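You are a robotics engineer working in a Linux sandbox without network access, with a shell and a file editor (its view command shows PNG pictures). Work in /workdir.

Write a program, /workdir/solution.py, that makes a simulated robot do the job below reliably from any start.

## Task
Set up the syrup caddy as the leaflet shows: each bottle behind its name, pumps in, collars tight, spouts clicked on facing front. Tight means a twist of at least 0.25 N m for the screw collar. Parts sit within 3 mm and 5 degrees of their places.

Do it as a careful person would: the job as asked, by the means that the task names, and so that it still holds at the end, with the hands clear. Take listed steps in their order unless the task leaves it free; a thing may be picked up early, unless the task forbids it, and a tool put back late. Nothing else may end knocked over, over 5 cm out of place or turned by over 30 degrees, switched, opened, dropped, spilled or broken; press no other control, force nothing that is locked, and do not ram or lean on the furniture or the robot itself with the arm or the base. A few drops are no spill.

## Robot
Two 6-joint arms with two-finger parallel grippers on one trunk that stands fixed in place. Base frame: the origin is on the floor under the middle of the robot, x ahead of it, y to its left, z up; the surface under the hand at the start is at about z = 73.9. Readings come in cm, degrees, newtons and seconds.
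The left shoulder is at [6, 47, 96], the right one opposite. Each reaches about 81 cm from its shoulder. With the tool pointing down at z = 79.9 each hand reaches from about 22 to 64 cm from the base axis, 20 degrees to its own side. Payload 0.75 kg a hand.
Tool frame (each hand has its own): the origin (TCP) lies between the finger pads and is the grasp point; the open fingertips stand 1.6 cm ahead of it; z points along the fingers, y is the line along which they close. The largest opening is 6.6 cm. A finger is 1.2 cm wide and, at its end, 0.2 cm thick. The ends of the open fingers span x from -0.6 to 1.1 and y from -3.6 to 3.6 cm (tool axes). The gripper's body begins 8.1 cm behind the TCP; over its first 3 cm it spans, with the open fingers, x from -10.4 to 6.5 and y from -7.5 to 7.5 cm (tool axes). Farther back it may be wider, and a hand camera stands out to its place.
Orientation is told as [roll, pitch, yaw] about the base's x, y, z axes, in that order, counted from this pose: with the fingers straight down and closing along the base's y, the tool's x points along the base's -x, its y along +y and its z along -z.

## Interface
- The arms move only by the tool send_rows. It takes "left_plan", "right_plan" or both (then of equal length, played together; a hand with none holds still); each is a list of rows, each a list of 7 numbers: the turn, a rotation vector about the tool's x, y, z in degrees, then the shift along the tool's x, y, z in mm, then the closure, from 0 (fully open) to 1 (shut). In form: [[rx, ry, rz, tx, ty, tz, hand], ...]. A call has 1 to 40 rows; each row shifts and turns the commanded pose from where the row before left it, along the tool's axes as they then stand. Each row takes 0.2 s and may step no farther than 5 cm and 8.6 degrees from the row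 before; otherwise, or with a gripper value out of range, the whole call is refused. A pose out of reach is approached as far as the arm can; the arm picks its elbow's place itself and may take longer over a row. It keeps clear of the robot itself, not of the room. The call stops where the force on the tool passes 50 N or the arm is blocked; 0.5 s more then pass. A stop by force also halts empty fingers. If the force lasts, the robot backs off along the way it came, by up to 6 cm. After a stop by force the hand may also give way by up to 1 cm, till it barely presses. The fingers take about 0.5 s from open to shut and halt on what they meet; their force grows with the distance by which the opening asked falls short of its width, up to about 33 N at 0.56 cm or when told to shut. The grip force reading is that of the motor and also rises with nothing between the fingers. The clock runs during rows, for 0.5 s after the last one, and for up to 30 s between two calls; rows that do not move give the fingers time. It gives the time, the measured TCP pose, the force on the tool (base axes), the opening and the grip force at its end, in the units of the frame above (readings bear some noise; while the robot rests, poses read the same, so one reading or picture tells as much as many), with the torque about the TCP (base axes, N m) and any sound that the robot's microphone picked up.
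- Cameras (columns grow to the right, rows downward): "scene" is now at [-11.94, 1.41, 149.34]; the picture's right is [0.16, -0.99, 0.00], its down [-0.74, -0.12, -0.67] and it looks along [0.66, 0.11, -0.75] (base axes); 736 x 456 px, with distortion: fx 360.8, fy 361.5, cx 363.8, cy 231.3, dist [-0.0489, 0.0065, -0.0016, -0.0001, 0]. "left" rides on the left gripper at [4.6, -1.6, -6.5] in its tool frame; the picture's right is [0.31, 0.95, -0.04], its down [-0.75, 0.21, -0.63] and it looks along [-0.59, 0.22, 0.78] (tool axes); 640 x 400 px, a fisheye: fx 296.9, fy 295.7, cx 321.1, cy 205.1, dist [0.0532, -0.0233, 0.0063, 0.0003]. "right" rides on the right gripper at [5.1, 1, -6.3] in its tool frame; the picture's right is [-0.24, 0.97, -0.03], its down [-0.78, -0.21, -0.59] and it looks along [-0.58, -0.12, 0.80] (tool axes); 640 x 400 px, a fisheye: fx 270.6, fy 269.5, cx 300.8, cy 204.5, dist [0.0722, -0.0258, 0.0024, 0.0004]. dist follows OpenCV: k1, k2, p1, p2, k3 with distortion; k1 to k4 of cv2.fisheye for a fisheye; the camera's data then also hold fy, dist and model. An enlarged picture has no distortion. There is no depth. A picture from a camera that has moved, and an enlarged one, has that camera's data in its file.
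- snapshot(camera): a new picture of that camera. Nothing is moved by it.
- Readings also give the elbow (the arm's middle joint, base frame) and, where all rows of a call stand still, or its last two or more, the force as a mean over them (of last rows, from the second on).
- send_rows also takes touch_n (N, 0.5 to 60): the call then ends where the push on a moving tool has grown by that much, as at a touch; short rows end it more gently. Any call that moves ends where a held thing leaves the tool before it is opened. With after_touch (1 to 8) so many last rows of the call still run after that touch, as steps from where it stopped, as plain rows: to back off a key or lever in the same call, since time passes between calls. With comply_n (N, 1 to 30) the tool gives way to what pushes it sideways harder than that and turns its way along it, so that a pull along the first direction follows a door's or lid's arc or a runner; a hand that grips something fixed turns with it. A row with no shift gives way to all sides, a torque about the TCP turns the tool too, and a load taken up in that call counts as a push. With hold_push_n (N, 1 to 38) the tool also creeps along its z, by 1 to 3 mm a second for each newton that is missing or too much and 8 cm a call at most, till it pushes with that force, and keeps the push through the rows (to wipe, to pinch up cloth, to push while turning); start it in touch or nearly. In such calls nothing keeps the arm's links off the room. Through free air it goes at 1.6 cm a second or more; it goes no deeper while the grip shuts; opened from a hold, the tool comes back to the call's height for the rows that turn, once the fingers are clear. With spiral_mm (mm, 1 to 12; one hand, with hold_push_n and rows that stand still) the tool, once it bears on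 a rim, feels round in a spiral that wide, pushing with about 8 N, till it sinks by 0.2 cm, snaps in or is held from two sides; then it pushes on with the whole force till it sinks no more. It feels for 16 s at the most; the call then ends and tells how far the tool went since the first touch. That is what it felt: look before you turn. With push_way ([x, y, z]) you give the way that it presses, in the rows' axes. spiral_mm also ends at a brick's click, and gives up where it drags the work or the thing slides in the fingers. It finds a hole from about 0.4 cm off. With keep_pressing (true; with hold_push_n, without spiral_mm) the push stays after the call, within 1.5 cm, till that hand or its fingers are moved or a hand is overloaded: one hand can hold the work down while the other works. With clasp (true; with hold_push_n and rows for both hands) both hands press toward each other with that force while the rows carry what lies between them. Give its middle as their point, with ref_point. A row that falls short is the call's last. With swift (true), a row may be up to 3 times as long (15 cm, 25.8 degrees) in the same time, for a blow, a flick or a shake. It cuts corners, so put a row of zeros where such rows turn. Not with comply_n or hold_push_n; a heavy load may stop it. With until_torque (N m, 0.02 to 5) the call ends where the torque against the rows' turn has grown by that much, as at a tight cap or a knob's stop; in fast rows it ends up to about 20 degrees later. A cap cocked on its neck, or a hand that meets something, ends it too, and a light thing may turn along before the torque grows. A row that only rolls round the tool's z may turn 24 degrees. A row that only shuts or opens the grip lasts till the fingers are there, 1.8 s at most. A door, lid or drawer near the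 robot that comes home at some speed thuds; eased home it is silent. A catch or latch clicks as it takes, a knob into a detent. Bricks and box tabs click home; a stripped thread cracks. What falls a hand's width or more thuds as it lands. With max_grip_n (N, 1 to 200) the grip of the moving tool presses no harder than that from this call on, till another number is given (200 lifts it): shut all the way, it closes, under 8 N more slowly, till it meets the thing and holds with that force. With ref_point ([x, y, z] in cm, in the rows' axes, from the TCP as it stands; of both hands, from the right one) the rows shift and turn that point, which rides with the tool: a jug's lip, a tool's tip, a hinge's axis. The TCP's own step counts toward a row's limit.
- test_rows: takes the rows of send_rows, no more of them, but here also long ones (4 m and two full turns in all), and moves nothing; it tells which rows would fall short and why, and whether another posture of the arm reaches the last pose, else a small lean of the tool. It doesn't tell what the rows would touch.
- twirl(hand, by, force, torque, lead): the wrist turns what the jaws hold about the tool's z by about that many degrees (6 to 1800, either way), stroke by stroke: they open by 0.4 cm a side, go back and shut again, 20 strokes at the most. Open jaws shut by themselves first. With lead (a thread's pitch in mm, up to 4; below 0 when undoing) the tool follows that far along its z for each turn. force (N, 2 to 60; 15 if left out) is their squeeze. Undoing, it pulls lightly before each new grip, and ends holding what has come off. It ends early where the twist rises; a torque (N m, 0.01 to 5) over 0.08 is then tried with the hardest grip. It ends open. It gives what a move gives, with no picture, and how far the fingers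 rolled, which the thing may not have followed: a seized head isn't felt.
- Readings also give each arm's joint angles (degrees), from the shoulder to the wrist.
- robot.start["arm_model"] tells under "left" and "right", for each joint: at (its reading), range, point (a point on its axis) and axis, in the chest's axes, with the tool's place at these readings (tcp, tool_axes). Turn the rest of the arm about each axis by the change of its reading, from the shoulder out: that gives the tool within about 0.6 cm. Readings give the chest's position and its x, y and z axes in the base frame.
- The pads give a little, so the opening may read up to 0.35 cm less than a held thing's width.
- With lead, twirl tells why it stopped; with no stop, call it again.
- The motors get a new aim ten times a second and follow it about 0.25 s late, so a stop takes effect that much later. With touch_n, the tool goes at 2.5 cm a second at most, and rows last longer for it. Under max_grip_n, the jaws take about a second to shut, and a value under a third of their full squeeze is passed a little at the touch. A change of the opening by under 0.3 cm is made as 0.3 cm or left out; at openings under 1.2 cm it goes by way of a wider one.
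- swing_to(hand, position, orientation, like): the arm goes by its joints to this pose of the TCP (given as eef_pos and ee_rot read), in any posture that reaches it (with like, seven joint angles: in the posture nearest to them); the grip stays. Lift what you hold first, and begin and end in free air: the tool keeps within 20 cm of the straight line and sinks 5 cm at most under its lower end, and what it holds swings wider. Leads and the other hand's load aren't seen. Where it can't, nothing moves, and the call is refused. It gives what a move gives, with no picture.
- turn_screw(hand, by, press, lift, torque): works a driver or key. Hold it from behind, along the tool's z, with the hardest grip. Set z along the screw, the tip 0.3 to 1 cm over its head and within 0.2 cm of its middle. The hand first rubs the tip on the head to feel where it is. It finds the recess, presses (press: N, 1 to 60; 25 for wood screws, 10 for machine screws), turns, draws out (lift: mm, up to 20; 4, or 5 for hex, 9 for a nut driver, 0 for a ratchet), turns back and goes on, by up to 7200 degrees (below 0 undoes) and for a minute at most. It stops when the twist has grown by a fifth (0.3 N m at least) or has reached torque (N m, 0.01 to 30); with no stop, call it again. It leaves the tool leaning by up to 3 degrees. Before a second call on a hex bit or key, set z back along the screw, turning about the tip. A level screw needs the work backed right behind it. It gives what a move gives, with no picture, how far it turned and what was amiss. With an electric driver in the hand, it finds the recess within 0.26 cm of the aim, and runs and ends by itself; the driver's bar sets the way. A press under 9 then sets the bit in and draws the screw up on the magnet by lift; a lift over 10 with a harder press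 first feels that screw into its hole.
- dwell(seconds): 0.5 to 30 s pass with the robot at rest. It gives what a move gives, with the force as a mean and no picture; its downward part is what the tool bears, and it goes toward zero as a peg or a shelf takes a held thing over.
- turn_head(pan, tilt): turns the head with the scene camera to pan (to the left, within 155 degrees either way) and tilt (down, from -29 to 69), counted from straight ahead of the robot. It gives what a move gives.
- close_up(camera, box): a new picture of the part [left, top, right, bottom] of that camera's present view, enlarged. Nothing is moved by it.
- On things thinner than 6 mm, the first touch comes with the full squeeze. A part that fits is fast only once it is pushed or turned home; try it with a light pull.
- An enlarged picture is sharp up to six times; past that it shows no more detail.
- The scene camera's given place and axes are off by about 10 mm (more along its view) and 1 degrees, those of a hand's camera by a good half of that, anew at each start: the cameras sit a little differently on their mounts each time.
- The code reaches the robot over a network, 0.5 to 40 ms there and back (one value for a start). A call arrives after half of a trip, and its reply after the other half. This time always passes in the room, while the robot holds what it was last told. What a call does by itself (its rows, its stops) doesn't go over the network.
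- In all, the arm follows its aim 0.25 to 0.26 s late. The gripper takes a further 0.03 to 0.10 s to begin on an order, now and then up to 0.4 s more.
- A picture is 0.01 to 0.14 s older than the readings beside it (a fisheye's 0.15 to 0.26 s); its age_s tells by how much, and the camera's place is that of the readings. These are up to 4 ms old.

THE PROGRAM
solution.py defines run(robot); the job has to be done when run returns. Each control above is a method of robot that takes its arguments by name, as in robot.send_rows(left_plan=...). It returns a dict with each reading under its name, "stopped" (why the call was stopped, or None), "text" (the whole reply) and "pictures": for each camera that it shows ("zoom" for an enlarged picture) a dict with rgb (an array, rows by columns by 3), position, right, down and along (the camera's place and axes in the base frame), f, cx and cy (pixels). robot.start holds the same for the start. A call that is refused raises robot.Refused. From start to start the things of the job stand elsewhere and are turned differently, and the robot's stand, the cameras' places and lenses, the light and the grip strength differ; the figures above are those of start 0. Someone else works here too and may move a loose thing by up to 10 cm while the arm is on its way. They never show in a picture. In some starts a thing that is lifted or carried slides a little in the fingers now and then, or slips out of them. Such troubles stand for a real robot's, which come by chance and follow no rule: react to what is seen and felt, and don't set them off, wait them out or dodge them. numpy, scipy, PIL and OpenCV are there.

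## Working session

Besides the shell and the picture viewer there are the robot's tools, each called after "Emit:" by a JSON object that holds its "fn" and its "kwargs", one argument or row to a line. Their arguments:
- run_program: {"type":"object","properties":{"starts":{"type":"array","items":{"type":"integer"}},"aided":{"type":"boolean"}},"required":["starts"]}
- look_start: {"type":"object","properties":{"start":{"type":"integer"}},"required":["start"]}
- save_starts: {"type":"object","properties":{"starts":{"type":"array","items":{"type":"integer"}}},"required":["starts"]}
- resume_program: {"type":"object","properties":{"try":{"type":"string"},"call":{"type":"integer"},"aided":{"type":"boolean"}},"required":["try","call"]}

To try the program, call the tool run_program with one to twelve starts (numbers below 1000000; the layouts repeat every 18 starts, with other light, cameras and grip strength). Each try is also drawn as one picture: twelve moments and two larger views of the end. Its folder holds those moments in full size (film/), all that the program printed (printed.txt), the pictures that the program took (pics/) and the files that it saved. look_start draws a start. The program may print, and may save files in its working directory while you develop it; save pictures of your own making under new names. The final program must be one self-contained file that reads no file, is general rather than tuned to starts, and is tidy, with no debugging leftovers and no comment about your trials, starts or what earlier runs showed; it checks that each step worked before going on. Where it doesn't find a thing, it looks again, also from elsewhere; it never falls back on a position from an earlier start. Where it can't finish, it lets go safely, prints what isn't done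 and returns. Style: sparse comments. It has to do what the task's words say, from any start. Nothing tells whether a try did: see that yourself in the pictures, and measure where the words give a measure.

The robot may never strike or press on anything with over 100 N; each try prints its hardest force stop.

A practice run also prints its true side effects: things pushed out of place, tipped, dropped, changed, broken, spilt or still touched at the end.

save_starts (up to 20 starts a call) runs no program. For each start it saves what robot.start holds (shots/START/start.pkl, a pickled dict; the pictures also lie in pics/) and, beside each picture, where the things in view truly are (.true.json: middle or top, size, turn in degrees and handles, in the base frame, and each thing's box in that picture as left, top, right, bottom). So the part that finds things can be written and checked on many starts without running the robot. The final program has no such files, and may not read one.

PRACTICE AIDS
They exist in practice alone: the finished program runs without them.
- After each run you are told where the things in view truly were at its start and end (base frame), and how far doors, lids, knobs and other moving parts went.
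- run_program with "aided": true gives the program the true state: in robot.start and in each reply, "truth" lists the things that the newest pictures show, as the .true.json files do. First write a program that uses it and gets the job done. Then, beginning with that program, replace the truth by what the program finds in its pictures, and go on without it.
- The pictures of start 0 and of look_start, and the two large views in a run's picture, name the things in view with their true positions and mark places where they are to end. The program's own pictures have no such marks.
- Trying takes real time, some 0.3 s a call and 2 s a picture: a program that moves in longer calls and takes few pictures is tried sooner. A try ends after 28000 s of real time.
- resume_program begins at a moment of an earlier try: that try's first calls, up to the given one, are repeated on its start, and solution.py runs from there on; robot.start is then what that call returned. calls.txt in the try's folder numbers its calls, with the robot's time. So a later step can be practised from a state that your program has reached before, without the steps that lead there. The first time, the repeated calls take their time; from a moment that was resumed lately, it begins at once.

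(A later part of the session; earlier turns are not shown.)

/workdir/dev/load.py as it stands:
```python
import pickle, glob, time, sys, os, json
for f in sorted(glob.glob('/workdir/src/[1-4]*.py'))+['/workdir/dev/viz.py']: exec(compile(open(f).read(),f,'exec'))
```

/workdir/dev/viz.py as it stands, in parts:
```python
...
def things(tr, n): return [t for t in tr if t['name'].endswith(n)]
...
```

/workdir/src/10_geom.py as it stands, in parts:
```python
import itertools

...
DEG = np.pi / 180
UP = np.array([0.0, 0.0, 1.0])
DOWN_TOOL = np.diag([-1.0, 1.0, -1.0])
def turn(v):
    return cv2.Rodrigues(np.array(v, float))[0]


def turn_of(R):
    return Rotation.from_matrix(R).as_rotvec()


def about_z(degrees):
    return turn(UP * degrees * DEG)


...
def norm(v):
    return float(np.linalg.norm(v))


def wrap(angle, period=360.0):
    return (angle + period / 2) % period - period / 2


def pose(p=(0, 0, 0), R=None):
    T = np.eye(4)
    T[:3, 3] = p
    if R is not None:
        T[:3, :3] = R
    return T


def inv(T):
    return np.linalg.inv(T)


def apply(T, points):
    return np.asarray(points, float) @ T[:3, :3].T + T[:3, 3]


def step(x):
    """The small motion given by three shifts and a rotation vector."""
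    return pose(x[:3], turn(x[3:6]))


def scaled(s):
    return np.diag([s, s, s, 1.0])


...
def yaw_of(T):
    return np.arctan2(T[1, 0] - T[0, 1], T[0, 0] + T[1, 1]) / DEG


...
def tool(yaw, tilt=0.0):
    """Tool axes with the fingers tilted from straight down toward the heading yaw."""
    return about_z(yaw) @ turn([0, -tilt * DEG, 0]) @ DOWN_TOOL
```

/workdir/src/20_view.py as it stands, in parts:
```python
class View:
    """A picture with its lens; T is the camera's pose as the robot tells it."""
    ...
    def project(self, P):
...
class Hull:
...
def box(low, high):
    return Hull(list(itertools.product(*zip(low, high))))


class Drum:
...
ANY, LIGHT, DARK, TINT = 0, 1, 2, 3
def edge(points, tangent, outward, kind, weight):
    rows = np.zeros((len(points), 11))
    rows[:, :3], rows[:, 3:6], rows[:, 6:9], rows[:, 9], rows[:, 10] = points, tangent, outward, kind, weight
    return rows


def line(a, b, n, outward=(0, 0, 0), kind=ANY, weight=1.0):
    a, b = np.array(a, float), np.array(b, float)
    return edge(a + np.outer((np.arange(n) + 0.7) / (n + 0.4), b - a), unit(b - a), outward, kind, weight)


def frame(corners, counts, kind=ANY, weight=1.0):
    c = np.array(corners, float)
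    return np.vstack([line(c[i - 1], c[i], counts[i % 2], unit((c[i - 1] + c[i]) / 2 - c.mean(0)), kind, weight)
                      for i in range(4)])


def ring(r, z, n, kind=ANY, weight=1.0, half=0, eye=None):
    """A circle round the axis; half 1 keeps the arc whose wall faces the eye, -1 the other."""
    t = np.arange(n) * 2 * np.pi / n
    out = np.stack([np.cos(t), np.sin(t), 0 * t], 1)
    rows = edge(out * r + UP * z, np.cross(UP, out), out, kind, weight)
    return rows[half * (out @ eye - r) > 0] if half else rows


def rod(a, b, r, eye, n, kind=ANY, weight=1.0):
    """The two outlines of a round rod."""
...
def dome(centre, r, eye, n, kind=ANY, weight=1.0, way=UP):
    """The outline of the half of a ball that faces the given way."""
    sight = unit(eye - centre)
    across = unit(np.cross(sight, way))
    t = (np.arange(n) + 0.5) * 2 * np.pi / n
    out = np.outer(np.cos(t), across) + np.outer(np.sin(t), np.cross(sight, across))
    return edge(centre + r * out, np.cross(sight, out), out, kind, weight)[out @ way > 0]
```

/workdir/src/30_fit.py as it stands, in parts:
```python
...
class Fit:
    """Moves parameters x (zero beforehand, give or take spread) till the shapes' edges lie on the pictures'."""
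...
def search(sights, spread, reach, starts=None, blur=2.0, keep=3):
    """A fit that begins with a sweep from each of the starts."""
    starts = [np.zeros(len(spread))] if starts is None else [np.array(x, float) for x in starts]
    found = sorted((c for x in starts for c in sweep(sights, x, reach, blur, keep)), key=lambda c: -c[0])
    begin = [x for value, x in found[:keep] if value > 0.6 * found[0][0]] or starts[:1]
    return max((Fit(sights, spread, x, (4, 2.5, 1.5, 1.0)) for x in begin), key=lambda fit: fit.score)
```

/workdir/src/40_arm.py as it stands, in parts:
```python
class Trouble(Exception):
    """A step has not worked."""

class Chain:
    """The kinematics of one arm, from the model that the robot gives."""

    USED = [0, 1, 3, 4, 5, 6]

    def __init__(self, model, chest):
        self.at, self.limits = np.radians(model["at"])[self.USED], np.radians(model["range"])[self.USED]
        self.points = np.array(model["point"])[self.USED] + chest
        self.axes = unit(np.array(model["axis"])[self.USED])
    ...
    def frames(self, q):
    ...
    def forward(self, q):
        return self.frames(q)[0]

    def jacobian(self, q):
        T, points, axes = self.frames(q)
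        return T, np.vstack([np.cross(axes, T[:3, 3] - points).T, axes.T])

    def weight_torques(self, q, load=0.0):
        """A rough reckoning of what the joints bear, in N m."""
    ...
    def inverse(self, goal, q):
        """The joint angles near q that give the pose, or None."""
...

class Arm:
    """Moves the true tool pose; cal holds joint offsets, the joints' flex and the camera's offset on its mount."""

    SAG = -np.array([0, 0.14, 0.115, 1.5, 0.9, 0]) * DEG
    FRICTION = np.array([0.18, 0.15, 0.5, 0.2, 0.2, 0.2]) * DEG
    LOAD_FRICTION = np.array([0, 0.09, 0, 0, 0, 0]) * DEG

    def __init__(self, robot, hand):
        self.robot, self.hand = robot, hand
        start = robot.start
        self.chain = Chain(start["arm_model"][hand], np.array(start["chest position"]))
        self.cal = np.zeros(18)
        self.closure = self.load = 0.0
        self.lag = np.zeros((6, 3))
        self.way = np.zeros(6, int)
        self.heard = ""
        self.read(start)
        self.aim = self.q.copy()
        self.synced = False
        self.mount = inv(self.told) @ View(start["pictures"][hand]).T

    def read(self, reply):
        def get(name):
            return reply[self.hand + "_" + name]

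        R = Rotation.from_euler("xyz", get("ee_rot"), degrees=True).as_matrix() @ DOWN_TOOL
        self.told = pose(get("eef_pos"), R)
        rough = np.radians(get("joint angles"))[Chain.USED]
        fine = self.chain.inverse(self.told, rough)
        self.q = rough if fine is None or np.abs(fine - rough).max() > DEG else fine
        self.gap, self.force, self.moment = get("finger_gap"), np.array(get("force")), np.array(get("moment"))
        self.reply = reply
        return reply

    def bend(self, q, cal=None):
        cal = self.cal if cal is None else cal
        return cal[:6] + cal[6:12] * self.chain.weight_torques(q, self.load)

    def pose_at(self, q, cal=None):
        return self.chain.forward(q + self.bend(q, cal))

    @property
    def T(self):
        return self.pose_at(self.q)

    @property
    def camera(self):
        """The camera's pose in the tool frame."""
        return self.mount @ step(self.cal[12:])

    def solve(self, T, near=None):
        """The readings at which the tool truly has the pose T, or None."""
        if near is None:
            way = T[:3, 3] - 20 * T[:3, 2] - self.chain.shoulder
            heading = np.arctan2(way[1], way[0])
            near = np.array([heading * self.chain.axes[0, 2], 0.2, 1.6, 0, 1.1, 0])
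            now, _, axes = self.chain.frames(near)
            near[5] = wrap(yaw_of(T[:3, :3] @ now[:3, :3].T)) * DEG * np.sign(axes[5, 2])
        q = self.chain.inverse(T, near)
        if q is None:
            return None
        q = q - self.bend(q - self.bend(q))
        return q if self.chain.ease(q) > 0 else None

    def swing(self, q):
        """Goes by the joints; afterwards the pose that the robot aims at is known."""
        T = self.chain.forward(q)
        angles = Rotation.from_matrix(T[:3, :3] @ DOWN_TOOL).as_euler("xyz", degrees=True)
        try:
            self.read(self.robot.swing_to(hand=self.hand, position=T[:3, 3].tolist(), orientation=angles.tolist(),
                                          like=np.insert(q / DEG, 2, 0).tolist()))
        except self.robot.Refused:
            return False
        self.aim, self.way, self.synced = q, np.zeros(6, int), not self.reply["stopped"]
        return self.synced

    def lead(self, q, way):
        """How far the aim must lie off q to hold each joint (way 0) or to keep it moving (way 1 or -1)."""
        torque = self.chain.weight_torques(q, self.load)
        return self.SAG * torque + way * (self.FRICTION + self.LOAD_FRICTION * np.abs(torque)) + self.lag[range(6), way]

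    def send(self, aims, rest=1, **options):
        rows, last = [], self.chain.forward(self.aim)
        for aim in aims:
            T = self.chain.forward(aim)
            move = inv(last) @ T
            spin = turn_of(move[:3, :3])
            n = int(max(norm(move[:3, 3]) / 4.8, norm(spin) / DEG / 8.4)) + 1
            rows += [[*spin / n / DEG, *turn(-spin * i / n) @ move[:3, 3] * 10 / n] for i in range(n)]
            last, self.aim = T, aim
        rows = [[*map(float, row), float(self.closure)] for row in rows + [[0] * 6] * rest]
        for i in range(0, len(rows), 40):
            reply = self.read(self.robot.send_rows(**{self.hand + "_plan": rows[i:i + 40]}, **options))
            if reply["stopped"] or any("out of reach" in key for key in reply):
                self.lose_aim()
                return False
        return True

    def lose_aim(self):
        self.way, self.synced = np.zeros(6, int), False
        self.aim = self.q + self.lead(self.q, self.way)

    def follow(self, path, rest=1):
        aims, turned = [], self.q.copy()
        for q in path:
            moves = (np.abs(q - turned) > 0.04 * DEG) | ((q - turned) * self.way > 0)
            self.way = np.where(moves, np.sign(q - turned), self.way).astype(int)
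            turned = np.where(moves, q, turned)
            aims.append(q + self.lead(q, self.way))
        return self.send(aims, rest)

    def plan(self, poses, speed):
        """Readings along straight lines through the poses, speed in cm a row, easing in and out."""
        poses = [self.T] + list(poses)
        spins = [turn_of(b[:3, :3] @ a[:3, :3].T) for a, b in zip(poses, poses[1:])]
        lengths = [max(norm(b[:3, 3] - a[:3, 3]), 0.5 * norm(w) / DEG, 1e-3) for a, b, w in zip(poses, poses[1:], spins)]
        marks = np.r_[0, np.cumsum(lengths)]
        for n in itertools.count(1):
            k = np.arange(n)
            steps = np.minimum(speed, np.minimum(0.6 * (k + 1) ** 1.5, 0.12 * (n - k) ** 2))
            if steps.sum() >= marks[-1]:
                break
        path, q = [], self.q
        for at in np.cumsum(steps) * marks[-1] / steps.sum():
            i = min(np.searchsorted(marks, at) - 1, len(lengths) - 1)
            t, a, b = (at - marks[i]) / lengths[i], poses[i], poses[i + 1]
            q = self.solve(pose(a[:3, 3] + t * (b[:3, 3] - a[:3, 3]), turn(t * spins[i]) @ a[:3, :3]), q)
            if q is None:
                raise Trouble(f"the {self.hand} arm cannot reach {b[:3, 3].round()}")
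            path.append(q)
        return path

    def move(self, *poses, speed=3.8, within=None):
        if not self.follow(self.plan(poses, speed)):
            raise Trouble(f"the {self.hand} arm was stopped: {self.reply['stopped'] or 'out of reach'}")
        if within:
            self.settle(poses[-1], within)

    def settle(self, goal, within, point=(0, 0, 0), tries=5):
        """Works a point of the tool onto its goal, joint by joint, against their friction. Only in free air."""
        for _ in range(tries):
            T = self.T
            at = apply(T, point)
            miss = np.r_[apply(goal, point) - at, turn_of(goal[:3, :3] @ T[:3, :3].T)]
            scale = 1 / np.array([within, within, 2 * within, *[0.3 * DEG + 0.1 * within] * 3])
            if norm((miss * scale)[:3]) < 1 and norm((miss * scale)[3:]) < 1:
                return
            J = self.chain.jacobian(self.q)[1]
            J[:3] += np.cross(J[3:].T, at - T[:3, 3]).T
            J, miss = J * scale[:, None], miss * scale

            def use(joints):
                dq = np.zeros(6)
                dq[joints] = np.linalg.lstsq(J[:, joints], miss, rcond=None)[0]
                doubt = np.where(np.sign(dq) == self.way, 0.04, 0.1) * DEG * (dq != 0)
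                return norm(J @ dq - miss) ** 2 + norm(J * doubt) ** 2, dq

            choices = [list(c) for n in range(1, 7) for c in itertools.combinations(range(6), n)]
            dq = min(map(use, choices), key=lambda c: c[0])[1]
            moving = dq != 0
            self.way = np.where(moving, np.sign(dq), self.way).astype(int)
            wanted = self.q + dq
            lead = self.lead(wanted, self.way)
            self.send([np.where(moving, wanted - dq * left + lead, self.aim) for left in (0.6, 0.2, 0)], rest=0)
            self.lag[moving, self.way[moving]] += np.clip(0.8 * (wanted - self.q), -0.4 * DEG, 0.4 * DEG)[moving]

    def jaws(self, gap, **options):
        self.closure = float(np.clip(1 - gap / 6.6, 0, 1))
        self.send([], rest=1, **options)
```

View /workdir/pics/a.png

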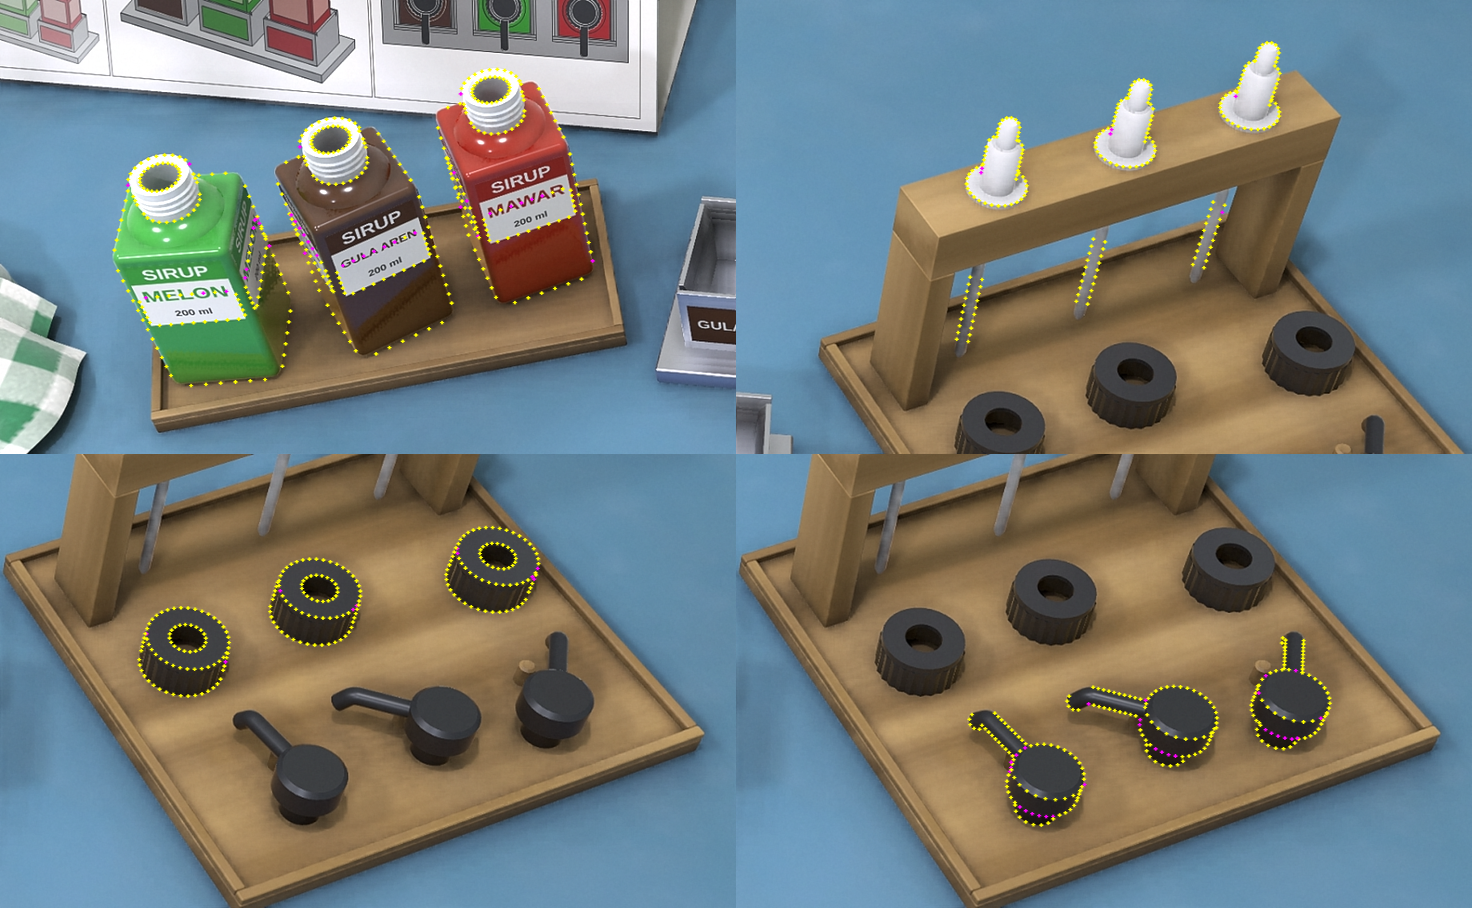

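```bash
cd /workdir && cp t.py dev/fit_parts.py && cat > src/35_shapes.py <<'E'
# Shapes in cm at their nominal size. The caddy's and the stand's x points away from their front.
POCKET_PITCH, POCKET_FLOOR, POCKET_RIM = 7.82, 0.85, 4.96
NECK_TOP, STEM_TOP, NIB_TOP, TUBE_END = 11.6, 2.1, 3.5, -9.8
TRAY_FLOOR, RACK_X, RACK_TOP = 0.8, 6.6, 11.2


def level_frame(x0, x1, y0, y1, z, counts, kind=ANY, weight=1.0):
    return frame([[x0, y0, z], [x0, y1, z], [x1, y1, z], [x1, y0, z]], counts, kind, weight)


def upright_frame(x, y0, y1, z0, z1, counts, kind):
    return frame([[x, y0, z0], [x, y1, z0], [x, y1, z1], [x, y0, z1]], counts, kind)


class Shape:
    def edges(self, eye):
        return self.rows


class Finger(Shape):
    solids = [Hull([[0.86, 0, 1.6], [0.86, 0.22, 1.6], [-0.12, 0, 1.6], [-0.12, 0.22, 1.6], [-3.2, 0.8, -7],
                    [1.1, 0.8, -7], [1.9, 2.4, -3.5], [-1.9, 2.4, -3.5], [1.9, 2.4, -7]]),
              box([-2.1, 1.7, -8], [1.8, 3.5, -2.2])]
    rows = np.vstack([line([0.86, 0, 1.6], [-0.12, 0, 1.6], 8, [0, -0.3, 1], DARK),
                      line([-0.12, 0, 1.6], [-2.11, 0.54, -4], 16, [-1, 0, 0], DARK),
                      line([0.86, 0.22, 1.6], [1.55, 1.68, -1.8], 16, [0.5, 1, 0], DARK)])


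class Caddy(Shape):
    def __init__(self):
        self.solids = [box([-4.55, -12.1, 0], [4.55, 12.1, 0.87])]
        rows = [level_frame(-4.55, 4.55, -12.1, 12.1, z, (12, 30), ANY, w) for z, w in ((0, 0.3), (0.87, 0.6))]
        for y in (-POCKET_PITCH, 0, POCKET_PITCH):
            self.solids.append(box([-3.11, y - 3.11, 0], [3.11, y + 3.11, POCKET_RIM]))
            rows += [level_frame(-a, a, y - a, y + a, POCKET_RIM, (8, 8), kind, 0.6)
                     for a, kind in ((3.11, LIGHT), (2.875, DARK))]
            rows += [line([i, y + j, 0.87], [i, y + j, POCKET_RIM], 4, weight=0.3)
                     for i in (-3.11, 3.11) for j in (-3.11, 3.11)]
            rows.append(upright_frame(-3.15, y - 2.7, y + 2.7, 1.6, 4.18, (5, 9), TINT))
        self.rows = np.vstack(rows)


class Stand(Shape):
    solids = [box([-10, -11, 0], [10, 11, TRAY_FLOOR - 0.2]), box([5, -9.5, 8.85], [8.2, 9.5, RACK_TOP - 0.15]),
              box([5.7, 7, 0], [7.5, 9, 9]), box([5.7, -9, 0], [7.5, -7, 9])]
    rows = np.vstack([level_frame(-10, 10, -11, 11, z, (20, 20)) for z in (0, 1.1)]
                     + [level_frame(5, 8.2, -9.5, 9.5, z, (4, 20)) for z in (8.85, RACK_TOP)]
                     + [line([x, y, 1], [x, y, 8.85], 6) for x in (5.7, 7.5) for y in (-9, -7, 7, 9)])


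class Bottle(Shape):
    solids = [Hull([[i * x, j * y, z] for i in (-1, 1) for j in (-1, 1) for x, y in ((2.5, 2.15), (2.15, 2.5))
                    for z in (0.2, 8.9)]), Drum(1.2, 8, NECK_TOP)]

    def edges(self, eye):
        rows = [ring(1.35, NECK_TOP, 24, LIGHT, 1, -1, eye), ring(0.85, NECK_TOP, 24, DARK),
                rod([0, 0, 10.4], [0, 0, 11.3], 1.33, eye, 3, LIGHT, 0.5), ring(1.25, 10.03, 24, LIGHT, 0.7, 1, eye)]
        for R in map(about_z, (0, 90, 180, 270)):
            x, y, _ = eye @ R
            face = []
            if x > 4.5:
                face += [upright_frame(2.5, -2.12, 2.12, 4.66, 7.47, (5, 8), LIGHT),
                         line([2.44, -2.2, 0.08], [2.44, 2.2, 0.08], 6, weight=0.5)]
            if x < 2.5:
                face.append(line([2.44, -2.2, 9.1], [2.44, 2.2, 9.1], 7))
            if (x > 2.5) != (y > 2.5):
                corner = rod([2.15, 2.15, 0.3], [2.15, 2.15, 8.8], 0.35, eye @ R, 12)
                face.append(corner[corner[:, 6] + corner[:, 7] > 0])
            rows += [edge(*(f[:, k:k + 3] @ R.T for k in (0, 3, 6)), f[:, 9], f[:, 10]) for f in face]
        return np.vstack(rows)


class Pump(Shape):
    solids = [Drum(1.2, 0, 0.12), Drum(0.7, -2, STEM_TOP), Drum(0.4, 0, 3.3), Drum(0.25, TUBE_END, 0)]

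    def edges(self, eye):
        return np.vstack([ring(1.2, 0.12, 28, LIGHT, 1, -1, eye), ring(1.2, 0.04, 28, LIGHT, 1, 1, eye),
                          rod(UP * 0.4, UP * STEM_TOP, 0.7, eye, 7, LIGHT), ring(0.7, STEM_TOP, 16, LIGHT, 0.7, -1, eye),
                          rod(UP * 2.4, UP * 3.1, 0.4, eye, 3, LIGHT), dome(UP * 3.1, 0.4, eye, 14, LIGHT),
                          rod(UP * -9.4, UP * -3, 0.25, eye, 14, ANY, 0.5),
                          dome(UP * (TUBE_END + 0.25), 0.25, eye, 8, ANY, 0.5, -UP)])


class Collar(Shape):
    solids = [Drum(1.71, 0, 1.69)]

    def edges(self, eye):
        return np.vstack([ring(1.71, 1.69, 36, DARK, 1, -1, eye), ring(1.71, 1.69, 36, ANY, 0.5, 1, eye),
                          ring(0.76, 1.69, 20, ANY, 0.7), rod(UP * 0.1, UP * 1.6, 1.75, eye, 5, DARK, 0.7),
                          ring(1.76, 0, 36, DARK, 0.6, 1, eye)])


class Spout(Shape):
    solids = [Drum(1.4, 1.38, 2.45), Drum(0.8, 0, 1.4), box([0, -0.25, 1.75], [3.9, 0.25, 2.25])]

    def edges(self, eye):
        return np.vstack([ring(1.4, 2.45, 32, DARK, 1, -1, eye), rod(UP * 1.38, UP * 2.45, 1.4, eye, 4, DARK),
                          ring(1.4, 1.38, 32, DARK, 0.5, 1, eye), rod(UP * 0, UP * 1.38, 0.8, eye, 4, DARK),
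                          ring(0.8, 0, 16, DARK, 0.7, 1, eye), rod([1.5, 0, 2.05], [3.65, 0, 1.95], 0.35, eye, 10, DARK),
                          dome(np.array([4, 0, 1.35]), 0.35, eye, 10, DARK, 0.7, np.array([0.5, 0, -1]))])


FINGER, CADDY, STAND, BOTTLE, PUMP, COLLAR, SPOUT = Finger(), Caddy(), Stand(), Bottle(), Pump(), Collar(), Spout()
E
python3 - <<'E'
s=open('src/40_arm.py').read()
a=s.index('class Arm:')
s=s[:a]+'''class Arm:
    """Moves the true tool pose; cal holds joint offsets, the joints' flex and the camera's offset on its mount."""

    SAG = -np.array([0, 0.15, 0.14, 1.2, 0.7, 0]) * DEG
    FRICTION = np.array([0.15, 0.05, 0.4, 0.12, 0.15, 0.15]) * DEG
    LOAD_FRICTION = np.array([0, 0.095, 0, 0, 0, 0]) * DEG
    FLEX = np.array([0, 0, 0, -0.2, -0.5, 0]) * DEG

    def __init__(self, robot, hand):
        self.robot, self.hand = robot, hand
        start = robot.start
        self.side = 1 if hand == "left" else -1
        self.chain = Chain(start["arm_model"][hand], np.array(start["chest position"]))
        self.cal = np.zeros(18)
        self.closure = self.load = 0.0
        self.read(start)
        self.aim = self.q.copy()
        self.mount = inv(self.told) @ View(start["pictures"][hand]).T

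    def read(self, reply):
        def get(name):
            return reply[self.hand + "_" + name]

        R = Rotation.from_euler("xyz", get("ee_rot"), degrees=True).as_matrix() @ DOWN_TOOL
        self.told = pose(get("eef_pos"), R)
        rough = np.radians(get("joint angles"))[Chain.USED]
        fine = self.chain.inverse(self.told, rough)
        self.q = rough if fine is None or np.abs(fine - rough).max() > DEG else fine
        self.gap, self.force, self.moment = get("finger_gap"), np.array(get("force")), np.array(get("moment"))
        self.reply = reply
        return reply

    def bend(self, q, cal=None):
        cal = self.cal if cal is None else cal
        return cal[:6] + (self.FLEX + cal[6:12]) * self.chain.weight_torques(q, self.load)

    @property
    def T(self):
        return self.chain.forward(self.q + self.bend(self.q))

    def camera(self, q, cal):
        return self.chain.forward(q + self.bend(q, cal)) @ step(cal[12:]) @ self.mount

    def heading(self, point):
        way = point - self.chain.shoulder
        return np.arctan2(way[1], way[0]) / DEG

    def solve(self, T, near=None):
        """The readings at which the tool truly has the pose T, or None."""
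        if near is None:
            near = np.array([self.heading(apply(T, -20 * UP)) * DEG * self.chain.axes[0, 2], 0.2, 1.6, 0, 1.1, 0])
            now, _, axes = self.chain.frames(near)
            near[5] = wrap(yaw_of(T[:3, :3] @ now[:3, :3].T)) * DEG * np.sign(axes[5, 2])
        q = self.chain.inverse(T, near)
        if q is None:
            return None
        q = q - self.bend(q - self.bend(q))
        return q if self.chain.ease(q) > 0 else None

    def ease(self, *poses):
        """The least ease of the postures along a row of poses."""
        q, least = None, np.inf
        for T in poses:
            q = self.solve(T, q)
            if q is None:
                return -1.0
            least = min(least, self.chain.ease(q))
        return least

    def lead(self, q, way=0):
        """How far the aim must lie off q to hold each joint (way 0) or to keep it moving (way 1 or -1)."""
        torque = self.chain.weight_torques(q, self.load)
        return self.SAG * torque + way * (self.FRICTION + self.LOAD_FRICTION * np.abs(torque))

    def swing(self, q):
        """Goes by the joints; afterwards the pose that the robot aims at is known again."""
        self.aim = q + self.lead(q)
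        T = self.chain.forward(self.aim)
        angles = Rotation.from_matrix(T[:3, :3] @ DOWN_TOOL).as_euler("xyz", degrees=True)
        try:
            self.read(self.robot.swing_to(hand=self.hand, position=T[:3, 3].tolist(), orientation=angles.tolist(),
                                          like=np.insert(self.aim / DEG, 2, 0).tolist()))
        except self.robot.Refused:
            self.aim = self.q + self.lead(self.q)

    def send(self, aims, rest=0, **options):
        rows, last = [], self.chain.forward(self.aim)
        for aim in aims:
            T = self.chain.forward(aim)
            move = inv(last) @ T
            spin = turn_of(move[:3, :3])
            n = int(max(norm(move[:3, 3]) / 4.8, norm(spin) / DEG / 8.4)) + 1
            rows += [[*spin / n / DEG, *turn(-spin * i / n) @ move[:3, 3] * 10 / n] for i in range(n)]
            last, self.aim = T, aim
        rows = [[*map(float, row), float(self.closure)] for row in rows + [[0] * 6] * rest]
        for i in range(0, len(rows), 40):
            reply = self.read(self.robot.send_rows(**{self.hand + "_plan": rows[i:i + 40]}, **options))
            if reply["stopped"] or any("out of reach" in key for key in reply):
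                self.swing(self.q)
                raise Trouble(f"the {self.hand} arm was stopped: {reply['stopped'] or 'out of reach'}")

    def follow(self, path, relax=True):
        """Leads each joint by its friction along the path, then takes the lead off so that nothing creeps."""
        aims, turned, way = [], self.q.copy(), np.zeros(6)
        for q in path:
            moves = (np.abs(q - turned) > 0.06 * DEG) | ((q - turned) * way > 0)
            way, turned = np.where(moves, np.sign(q - turned), way), np.where(moves, q, turned)
            aims.append(q + self.lead(q, way))
        self.send(aims + aims[-1:] + [path[-1] + self.lead(path[-1], way * (0.4 if relax else 1))])

    def plan(self, poses, speed):
        """Readings along straight lines through the poses, speed in cm a row."""
        poses = [self.T] + list(poses)
        spins = [turn_of(b[:3, :3] @ a[:3, :3].T) for a, b in zip(poses, poses[1:])]
        lengths = [max(norm(b[:3, 3] - a[:3, 3]), 0.5 * norm(w) / DEG, 1e-3) for a, b, w in zip(poses, poses[1:], spins)]
        marks = np.r_[0, np.cumsum(lengths)]
        path, q = [], self.q
        for at in eased(marks[-1], speed) * marks[-1]:
            i = min(np.searchsorted(marks, at) - 1, len(lengths) - 1)
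            t, a, b = (at - marks[i]) / lengths[i], poses[i], poses[i + 1]
            q = self.solve(pose(a[:3, 3] + t * (b[:3, 3] - a[:3, 3]), turn(t * spins[i]) @ a[:3, :3]), q)
            if q is None:
                raise Trouble(f"the {self.hand} arm cannot reach {b[:3, 3].round()}")
            path.append(q)
        return path

    def move(self, *poses, speed=3.8, within=None):
        self.follow(self.plan(poses, speed))
        if within:
            self.settle(poses[-1], within)

    def travel(self, goal):
        """Turns all joints evenly to the goal, through free air."""
        q = self.solve(goal)
        if q is None:
            raise Trouble(f"the {self.hand} arm cannot reach {goal[:3, 3].round()}")
        length = max(norm(goal[:3, 3] - self.T[:3, 3]), 0.55 * np.abs(q - self.q).max() / DEG)
        self.follow([self.q + t * (q - self.q) for t in eased(length, 3.8)])
        self.swing(q)

    def settle(self, goal, within, point=(0, 0, 0), tries=5):
        """Works a point of the tool onto its goal, joint by joint, against their friction. Only in free air."""
        extra = np.zeros(6)
        for _ in range(tries):
            T = self.T
            at = apply(T, point)
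            miss = np.r_[apply(goal, point) - at, turn_of(goal[:3, :3] @ T[:3, :3].T)]
            scale = 1 / np.array([within, within, 2 * within, *[0.5 * DEG + 0.1 * within] * 3])
            if norm((miss * scale)[:3]) < 1 and norm((miss * scale)[3:]) < 1:
                return
            J = self.chain.jacobian(self.q)[1]
            J[:3] += np.cross(J[3:].T, at - T[:3, 3]).T
            J, miss = J * scale[:, None], miss * scale

            def use(joints):
                dq = np.zeros(6)
                dq[joints] = np.linalg.lstsq(J[:, joints], miss, rcond=None)[0]
                return norm(J @ dq - miss) ** 2 + norm(J * 0.08 * DEG * (dq != 0)) ** 2, dq

            choices = [list(c) for n in range(1, 7) for c in itertools.combinations(range(6), n)]
            dq = min(map(use, choices), key=lambda c: c[0])[1]
            wanted, way = self.q + dq, np.sign(dq)
            aim = wanted + extra + self.lead(wanted, way)
            self.send([aim - 0.4 * dq, aim, aim, wanted + 0.5 * extra + self.lead(wanted, 0.4 * way)])
            extra = np.clip(extra + 0.5 * (wanted - self.q), -0.4 * DEG, 0.4 * DEG)

    def jaws(self, gap, **options):
        self.closure = float(np.clip(1 - gap / 6.6, 0, 1))
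        self.send([], rest=1, **options)
'''
s=s.replace('''class Chain:''','''def eased(length, speed):
    """The share of a way that is behind after each row, for a gentle start and stop."""
    for n in itertools.count(1):
        k = np.arange(n)
        steps = np.minimum(speed, np.minimum(0.6 * (k + 1) ** 1.5, 0.12 * (n - k) ** 2))
        if steps.sum() >= length:
            return np.cumsum(steps) / steps.sum()


class Chain:''')
open('src/40_arm.py','w').write(s)
E
cat > src/50_eyes.py <<'E'
class Thing:
    def __init__(self, name, shape, T):
        self.name, self.shape, self.T = name, shape, T

    @property
    def at(self):
        return self.T[:3, 3]


class Shot:
    """A picture, its camera's true pose, and the poses of the fingers that may hide something in it."""

    def __init__(self, view, T, fingers):
        self.view, self.T, self.fingers = view, T, fingers
        self.back = inv(T)

    def pixel(self, points):
        return self.view.project(apply(self.back, points))

    def on_level(self, uv, z):
        rays = self.view.rays(uv) @ self.T[:3, :3].T
        return self.T[:3, 3] + rays * (z - self.T[2, 3]) / rays[..., 2:]


def finger_poses(T, gap):
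    return [T @ np.diag([1.0, side, 1, 1]) @ pose([0, gap / 2, 0]) for side in (-1, 1)]


class Eyes:
    """Takes pictures, measures things in them, and works out the errors of the arms and cameras from the caddy."""

    SCENE_SPREAD = np.array([0.8, 0.8, 1.5, 0.015, 0.015, 0.015])
    ARM_SPREAD = np.r_[np.array([0.8, 0.8, 0.6, 2.5, 1.5, 2.5, 0, 0.05, 0.05, 0.5, 0.4, 0]) * DEG,
                       0.03, 0.03, 0.05, 0.005, 0.005, 0.004]
    STANCE_SPREAD = np.array([4, 4, 0.2])

    def __init__(self, robot, arms):
        self.robot, self.arms = robot, arms
        self.scene_error, self.size, self.table = np.zeros(6), 1.0, 73.9
        self.stances, self.sightings = [], []

    def face(self, pan, tilt):
        self.robot.turn_head(pan=pan, tilt=tilt)
        self.whole = View(self.robot.snapshot(camera="scene")["pictures"]["scene"])
        self.lenses = {arm: View(self.robot.start["pictures"][arm.hand]) for arm in self.arms}

    def enlarged(self, camera, lens, T, point, half, aspect):
        P = apply(inv(T), point)
        size = np.array([lens.w, lens.h])
        extent = half * lens.f[0] / (norm(P) if lens.model == "fisheye" else P[2]) * np.array([1, aspect])
        extent *= min(1.0, (size / 2 / extent).min())
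        middle = np.clip(lens.project(P), extent, size - extent)
        corners = [int(v) for v in np.rint(np.r_[middle - extent, middle + extent])]
        return View(self.robot.close_up(camera=camera, box=corners)["pictures"]["zoom"])

    def scene(self, point, half):
        view = self.enlarged("scene", self.whole, self.whole.T @ step(self.scene_error), point, half, 0.62)
        return Shot(view, view.T @ step(self.scene_error), [F for arm in self.arms for F in finger_poses(arm.T, arm.gap)])

    def hand(self, arm, point=None, half=None):
        T = arm.camera(arm.q, arm.cal)
        if point is None:
            view = View(self.robot.snapshot(camera=arm.hand)["pictures"][arm.hand])
        else:
            view = self.enlarged(arm.hand, self.lenses[arm], T, point, half, 1.0)
        return Shot(view, T, finger_poses(arm.T, arm.gap))

    def measure(self, things, shots, spread, reach=None, screens=(), pivot=None, **options):
        """Fits things as one body, moved about the pivot; the fit's move takes them to where they are seen."""
        pivot = things[0].T if pivot is None else pivot
        size, back = scaled(self.size), inv(pivot)
        hiding = [(s.view, FINGER, s.back @ F, 0) for s in shots for F in s.fingers]
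        hiding += [(s.view, t.shape, s.back @ t.T @ size, 0) for s in shots for t in screens if t not in things]

        def sights(x):
            move = pivot @ step(x) @ back
            return [(s.view, t.shape, s.back @ move @ t.T @ size, 1) for s in shots for t in things] + hiding

        fit = search(sights, spread, reach, **options) if reach else Fit(sights, spread, **options)
        fit.move = pivot @ step(fit.x) @ back
        fit.T = fit.move @ things[0].T
        return fit

    def find_fingers(self, arm, views):
        """Sets the camera's place on the hand by the outlines of the open fingers."""
        def sights(x):
            return [(view, FINGER, F, 1) for view, gap in views for F in finger_poses(inv(arm.mount @ step(x)), gap)]

        fit = search(sights, [0.4, 0.4, 0.8, 0.007, 0.007, 0.007], {0: 1.3, 1: 1.3, 2: 0.7},
                     [[0, 0, z, 0, 0, 0] for z in (0, -1.4, 1.4)], blur=3, keep=4)
        if fit.score < 0.5:
            raise Trouble(f"the {arm.hand} camera does not show its fingers")
        arm.mount = arm.mount @ step(fit.x)

    def note(self, shot, fit, arm=None):
        """Keeps where the caddy, in its latest stance, lay in a picture."""
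        seen = shot.back @ fit.T
        seen[:3, 3] /= self.size
        floor = np.diag([0.03, 0.03, 0.03, 0.002, 0.002, 0.002]) ** 2
        trust = np.linalg.cholesky(np.linalg.inv(fit.doubt + floor)).T
        self.sightings.append((len(self.stances) - 1, arm, arm.q if arm else shot.view.T, inv(seen), trust))

    def calibrate(self):
        """Gives the caddy's latest pose."""
        spread = np.r_[0.7, 0.04, self.SCENE_SPREAD, self.ARM_SPREAD, self.ARM_SPREAD,
                       np.tile(self.STANCE_SPREAD, len(self.stances))]

        def unpack(z):
            x = z * spread
            stances = [pose([*T[:2, 3] + d[:2], 73.9 + x[0]], about_z(yaw_of(T) + d[2] / DEG))
                       for T, d in zip(self.stances, x[44:].reshape(-1, 3))]
            return 1.01 + x[1], x[2:8], dict(zip(self.arms, (x[8:26], x[26:44]))), stances

        @functools.lru_cache(maxsize=200)
        def camera(i, errors):
            _, arm, reading, _, _ = self.sightings[i]
            return inv(arm.camera(reading, np.array(errors)) if arm else reading @ step(errors))

        def misses(z):
            size, scene_error, cals, stances = unpack(z)
            out = [z]
            for i, (stance, arm, _, seen, trust) in enumerate(self.sightings):
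                M = camera(i, tuple(cals[arm] if arm else scene_error)) @ stances[stance]
                M[:3, 3] /= size
                M = seen @ M
                miss = trust @ np.r_[M[:3, 3], cv2.Rodrigues(M[:3, :3])[0].ravel()]
                out.append(miss / (1 + miss @ miss / 16) ** 0.3)
            return np.concatenate(out)

        z = least_squares(misses, np.zeros(len(spread)), method="lm", ftol=1e-4).x
        self.size, self.scene_error, cals, stances = unpack(z)
        self.table = stances[-1][2, 3]
        for arm in self.arms:
            arm.cal = cals[arm]
        return stances[-1]
E
sed -i 's/^import itertools/import functools\nimport itertools/' src/10_geom.py
sed -i 's/\[1-4\]/[1-8]/' dev/load.py
cat > t.py <<'E'
exec(open('dev/load.py').read())
class R: start=pickle.load(open('shots/0/start.pkl','rb'))
L,A=Arm(R,'left'),Arm(R,'right')
for W in([33,-8],[32,-6],[32,-4],[34,-6]):
    print(W,'right vertical', [round(A.ease(pose([W[0]+dx,W[1]+dy,z],tool(40)))) for dx,dy,z in((0,8.4,88),(0,8.4,96),(2,10,96),(0,-8.4,88))],
     'pump t25',[round(A.ease(pose([W[0],W[1]+dy,102],tool(50,25)))) for dy in(8.4,-8.4)])
    for tilt in(20,30,40):
        print('  left',tilt,[[round(L.ease(pose([W[0],W[1]+dy,z],tool(y,tilt)))) for y in(-90,-65,-45,-25,-10)] for dy in(-8.4,8.4) for z in(87,95)])
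for tilt in(20,30,40):
    for p in([58,9],[48,34],[58,34]): print('pick',tilt,p,[[round(L.ease(pose([*p,z],tool(y,tilt)))) for y in(-90,-65,-45,-25,0,25,45)] for z in(87,95)])
for tilt in(15,25,35):
    for p in([66,-22],[66,-46],[56,-46]): print('pump',tilt,p,[round(A.ease(pose([*p,z],tool(A.heading([*p,0]),tilt)))) for z in(87,101)])
E
python3 t.py
```

```text
[33, -8] right vertical [20, 22, 5, 46] pump t25 [43, 41]
  left 20 [[-1, -1, -1, -1, -1], [-1, -1, -1, -1, -1], [32, 32, 33, 32, 29], [37, 39, 39, 37, 34]]
  left 30 [[-1, 4, -1, -1, -1], [-1, -1, -1, -1, -1], [26, 16, 19, 29, 31], [38, 29, 31, 41, 37]]
  left 40 [[9, 13, 10, -1, -1], [12, 17, 12, -1, -1], [19, 1, 7, 23, 32], [28, 13, 17, 32, 38]]
[32, -6] right vertical [17, 17, -1, 45] pump t25 [40, 41]
  left 20 [[-1, -1, -1, -1, -1], [-1, -1, -1, -1, -1], [35, 29, 31, 36, 33], [42, 42, 43, 41, 39]]
  left 30 [[9, 12, 10, -1, -1], [10, 14, 10, -1, -1], [24, 14, 17, 27, 35], [36, 27, 29, 38, 41]]
  left 40 [[15, 18, 16, 8, -1], [20, 23, 20, 10, -1], [18, -1, 5, 22, 35], [27, 12, 16, 31, 42]]
[32, -4] right vertical [11, -1, -1, 42] pump t25 [36, 42]
  left 20 [[6, 8, 6, -1, -1], [-1, -1, -1, -1, -1], [33, 28, 29, 34, 36], [45, 41, 42, 45, 42]]
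  left 30 [[15, 17, 15, 9, -1], [18, 21, 18, 9, -1], [24, 12, 14, 25, 35], [35, 26, 27, 36, 44]]
  left 40 [[19, 15, 20, 13, 4], [24, 26, 25, 17, 3], [18, -1, 3, 20, 33], [27, 11, 14, 29, 42]]
[34, -6] right vertical [14, 8, -1, 43] pump t25 [38, 42]
  left 20 [[-1, -1, -1, -1, -1], [-1, -1, -1, -1, -1], [34, 31, 32, 34, 32], [40, 42, 41, 39, 37]]
  left 30 [[6, 10, 7, -1, -1], [-1, 10, 2, -1, -1], [27, 15, 17, 27, 34], [38, 28, 30, 38, 40]]
  left 40 [[13, 16, 14, 6, -1], [17, 21, 18, 7, -1], [20, 1, 4, 21, 34], [29, 13, 15, 30, 41]]
pick 20 [58, 9] [[-1, 6, 10, 10, 4, -1, -1], [-1, -1, 5, 4, -1, -1, -1]]
pick 20 [48, 34] [[42, 34, 27, 22, 24, 32, 41], [48, 47, 40, 36, 38, 45, 50]]
pick 20 [58, 34] [[24, 29, 33, 32, 33, 32, 28], [28, 34, 38, 40, 40, 37, 32]]
pick 30 [58, 9] [[3, 15, 18, 18, 12, -1, -1], [-1, 17, 22, 21, 15, -1, -1]]
pick 30 [48, 34] [[41, 30, 17, 8, 11, 27, 40], [48, 42, 30, 22, 25, 38, 51]]
pick 30 [58, 34] [[23, 31, 27, 17, 18, 32, 29], [28, 37, 38, 30, 31, 40, 34]]
pick 40 [58, 9] [[8, 19, 16, 17, 17, 1, -1], [10, 24, 27, 28, 21, -1, -1]]
pick 40 [48, 34] [[39, 30, 14, -1, 4, 26, 42], [46, 39, 22, 8, 14, 35, 50]]
pick 40 [58, 34] [[22, 32, 20, 4, 6, 27, 29], [27, 38, 29, 15, 17, 36, 35]]
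pump 15 [66, -22] [-1, -1]
pump 15 [66, -46] [19, 11]
pump 15 [56, -46] [35, 46]
pump 25 [66, -22] [13, -1]
pump 25 [66, -46] [25, 30]
pump 25 [56, -46] [20, 44]
pump 35 [66, -22] [20, 25]
pump 35 [66, -46] [16, 38]
pump 35 [56, -46] [4, 29]
```

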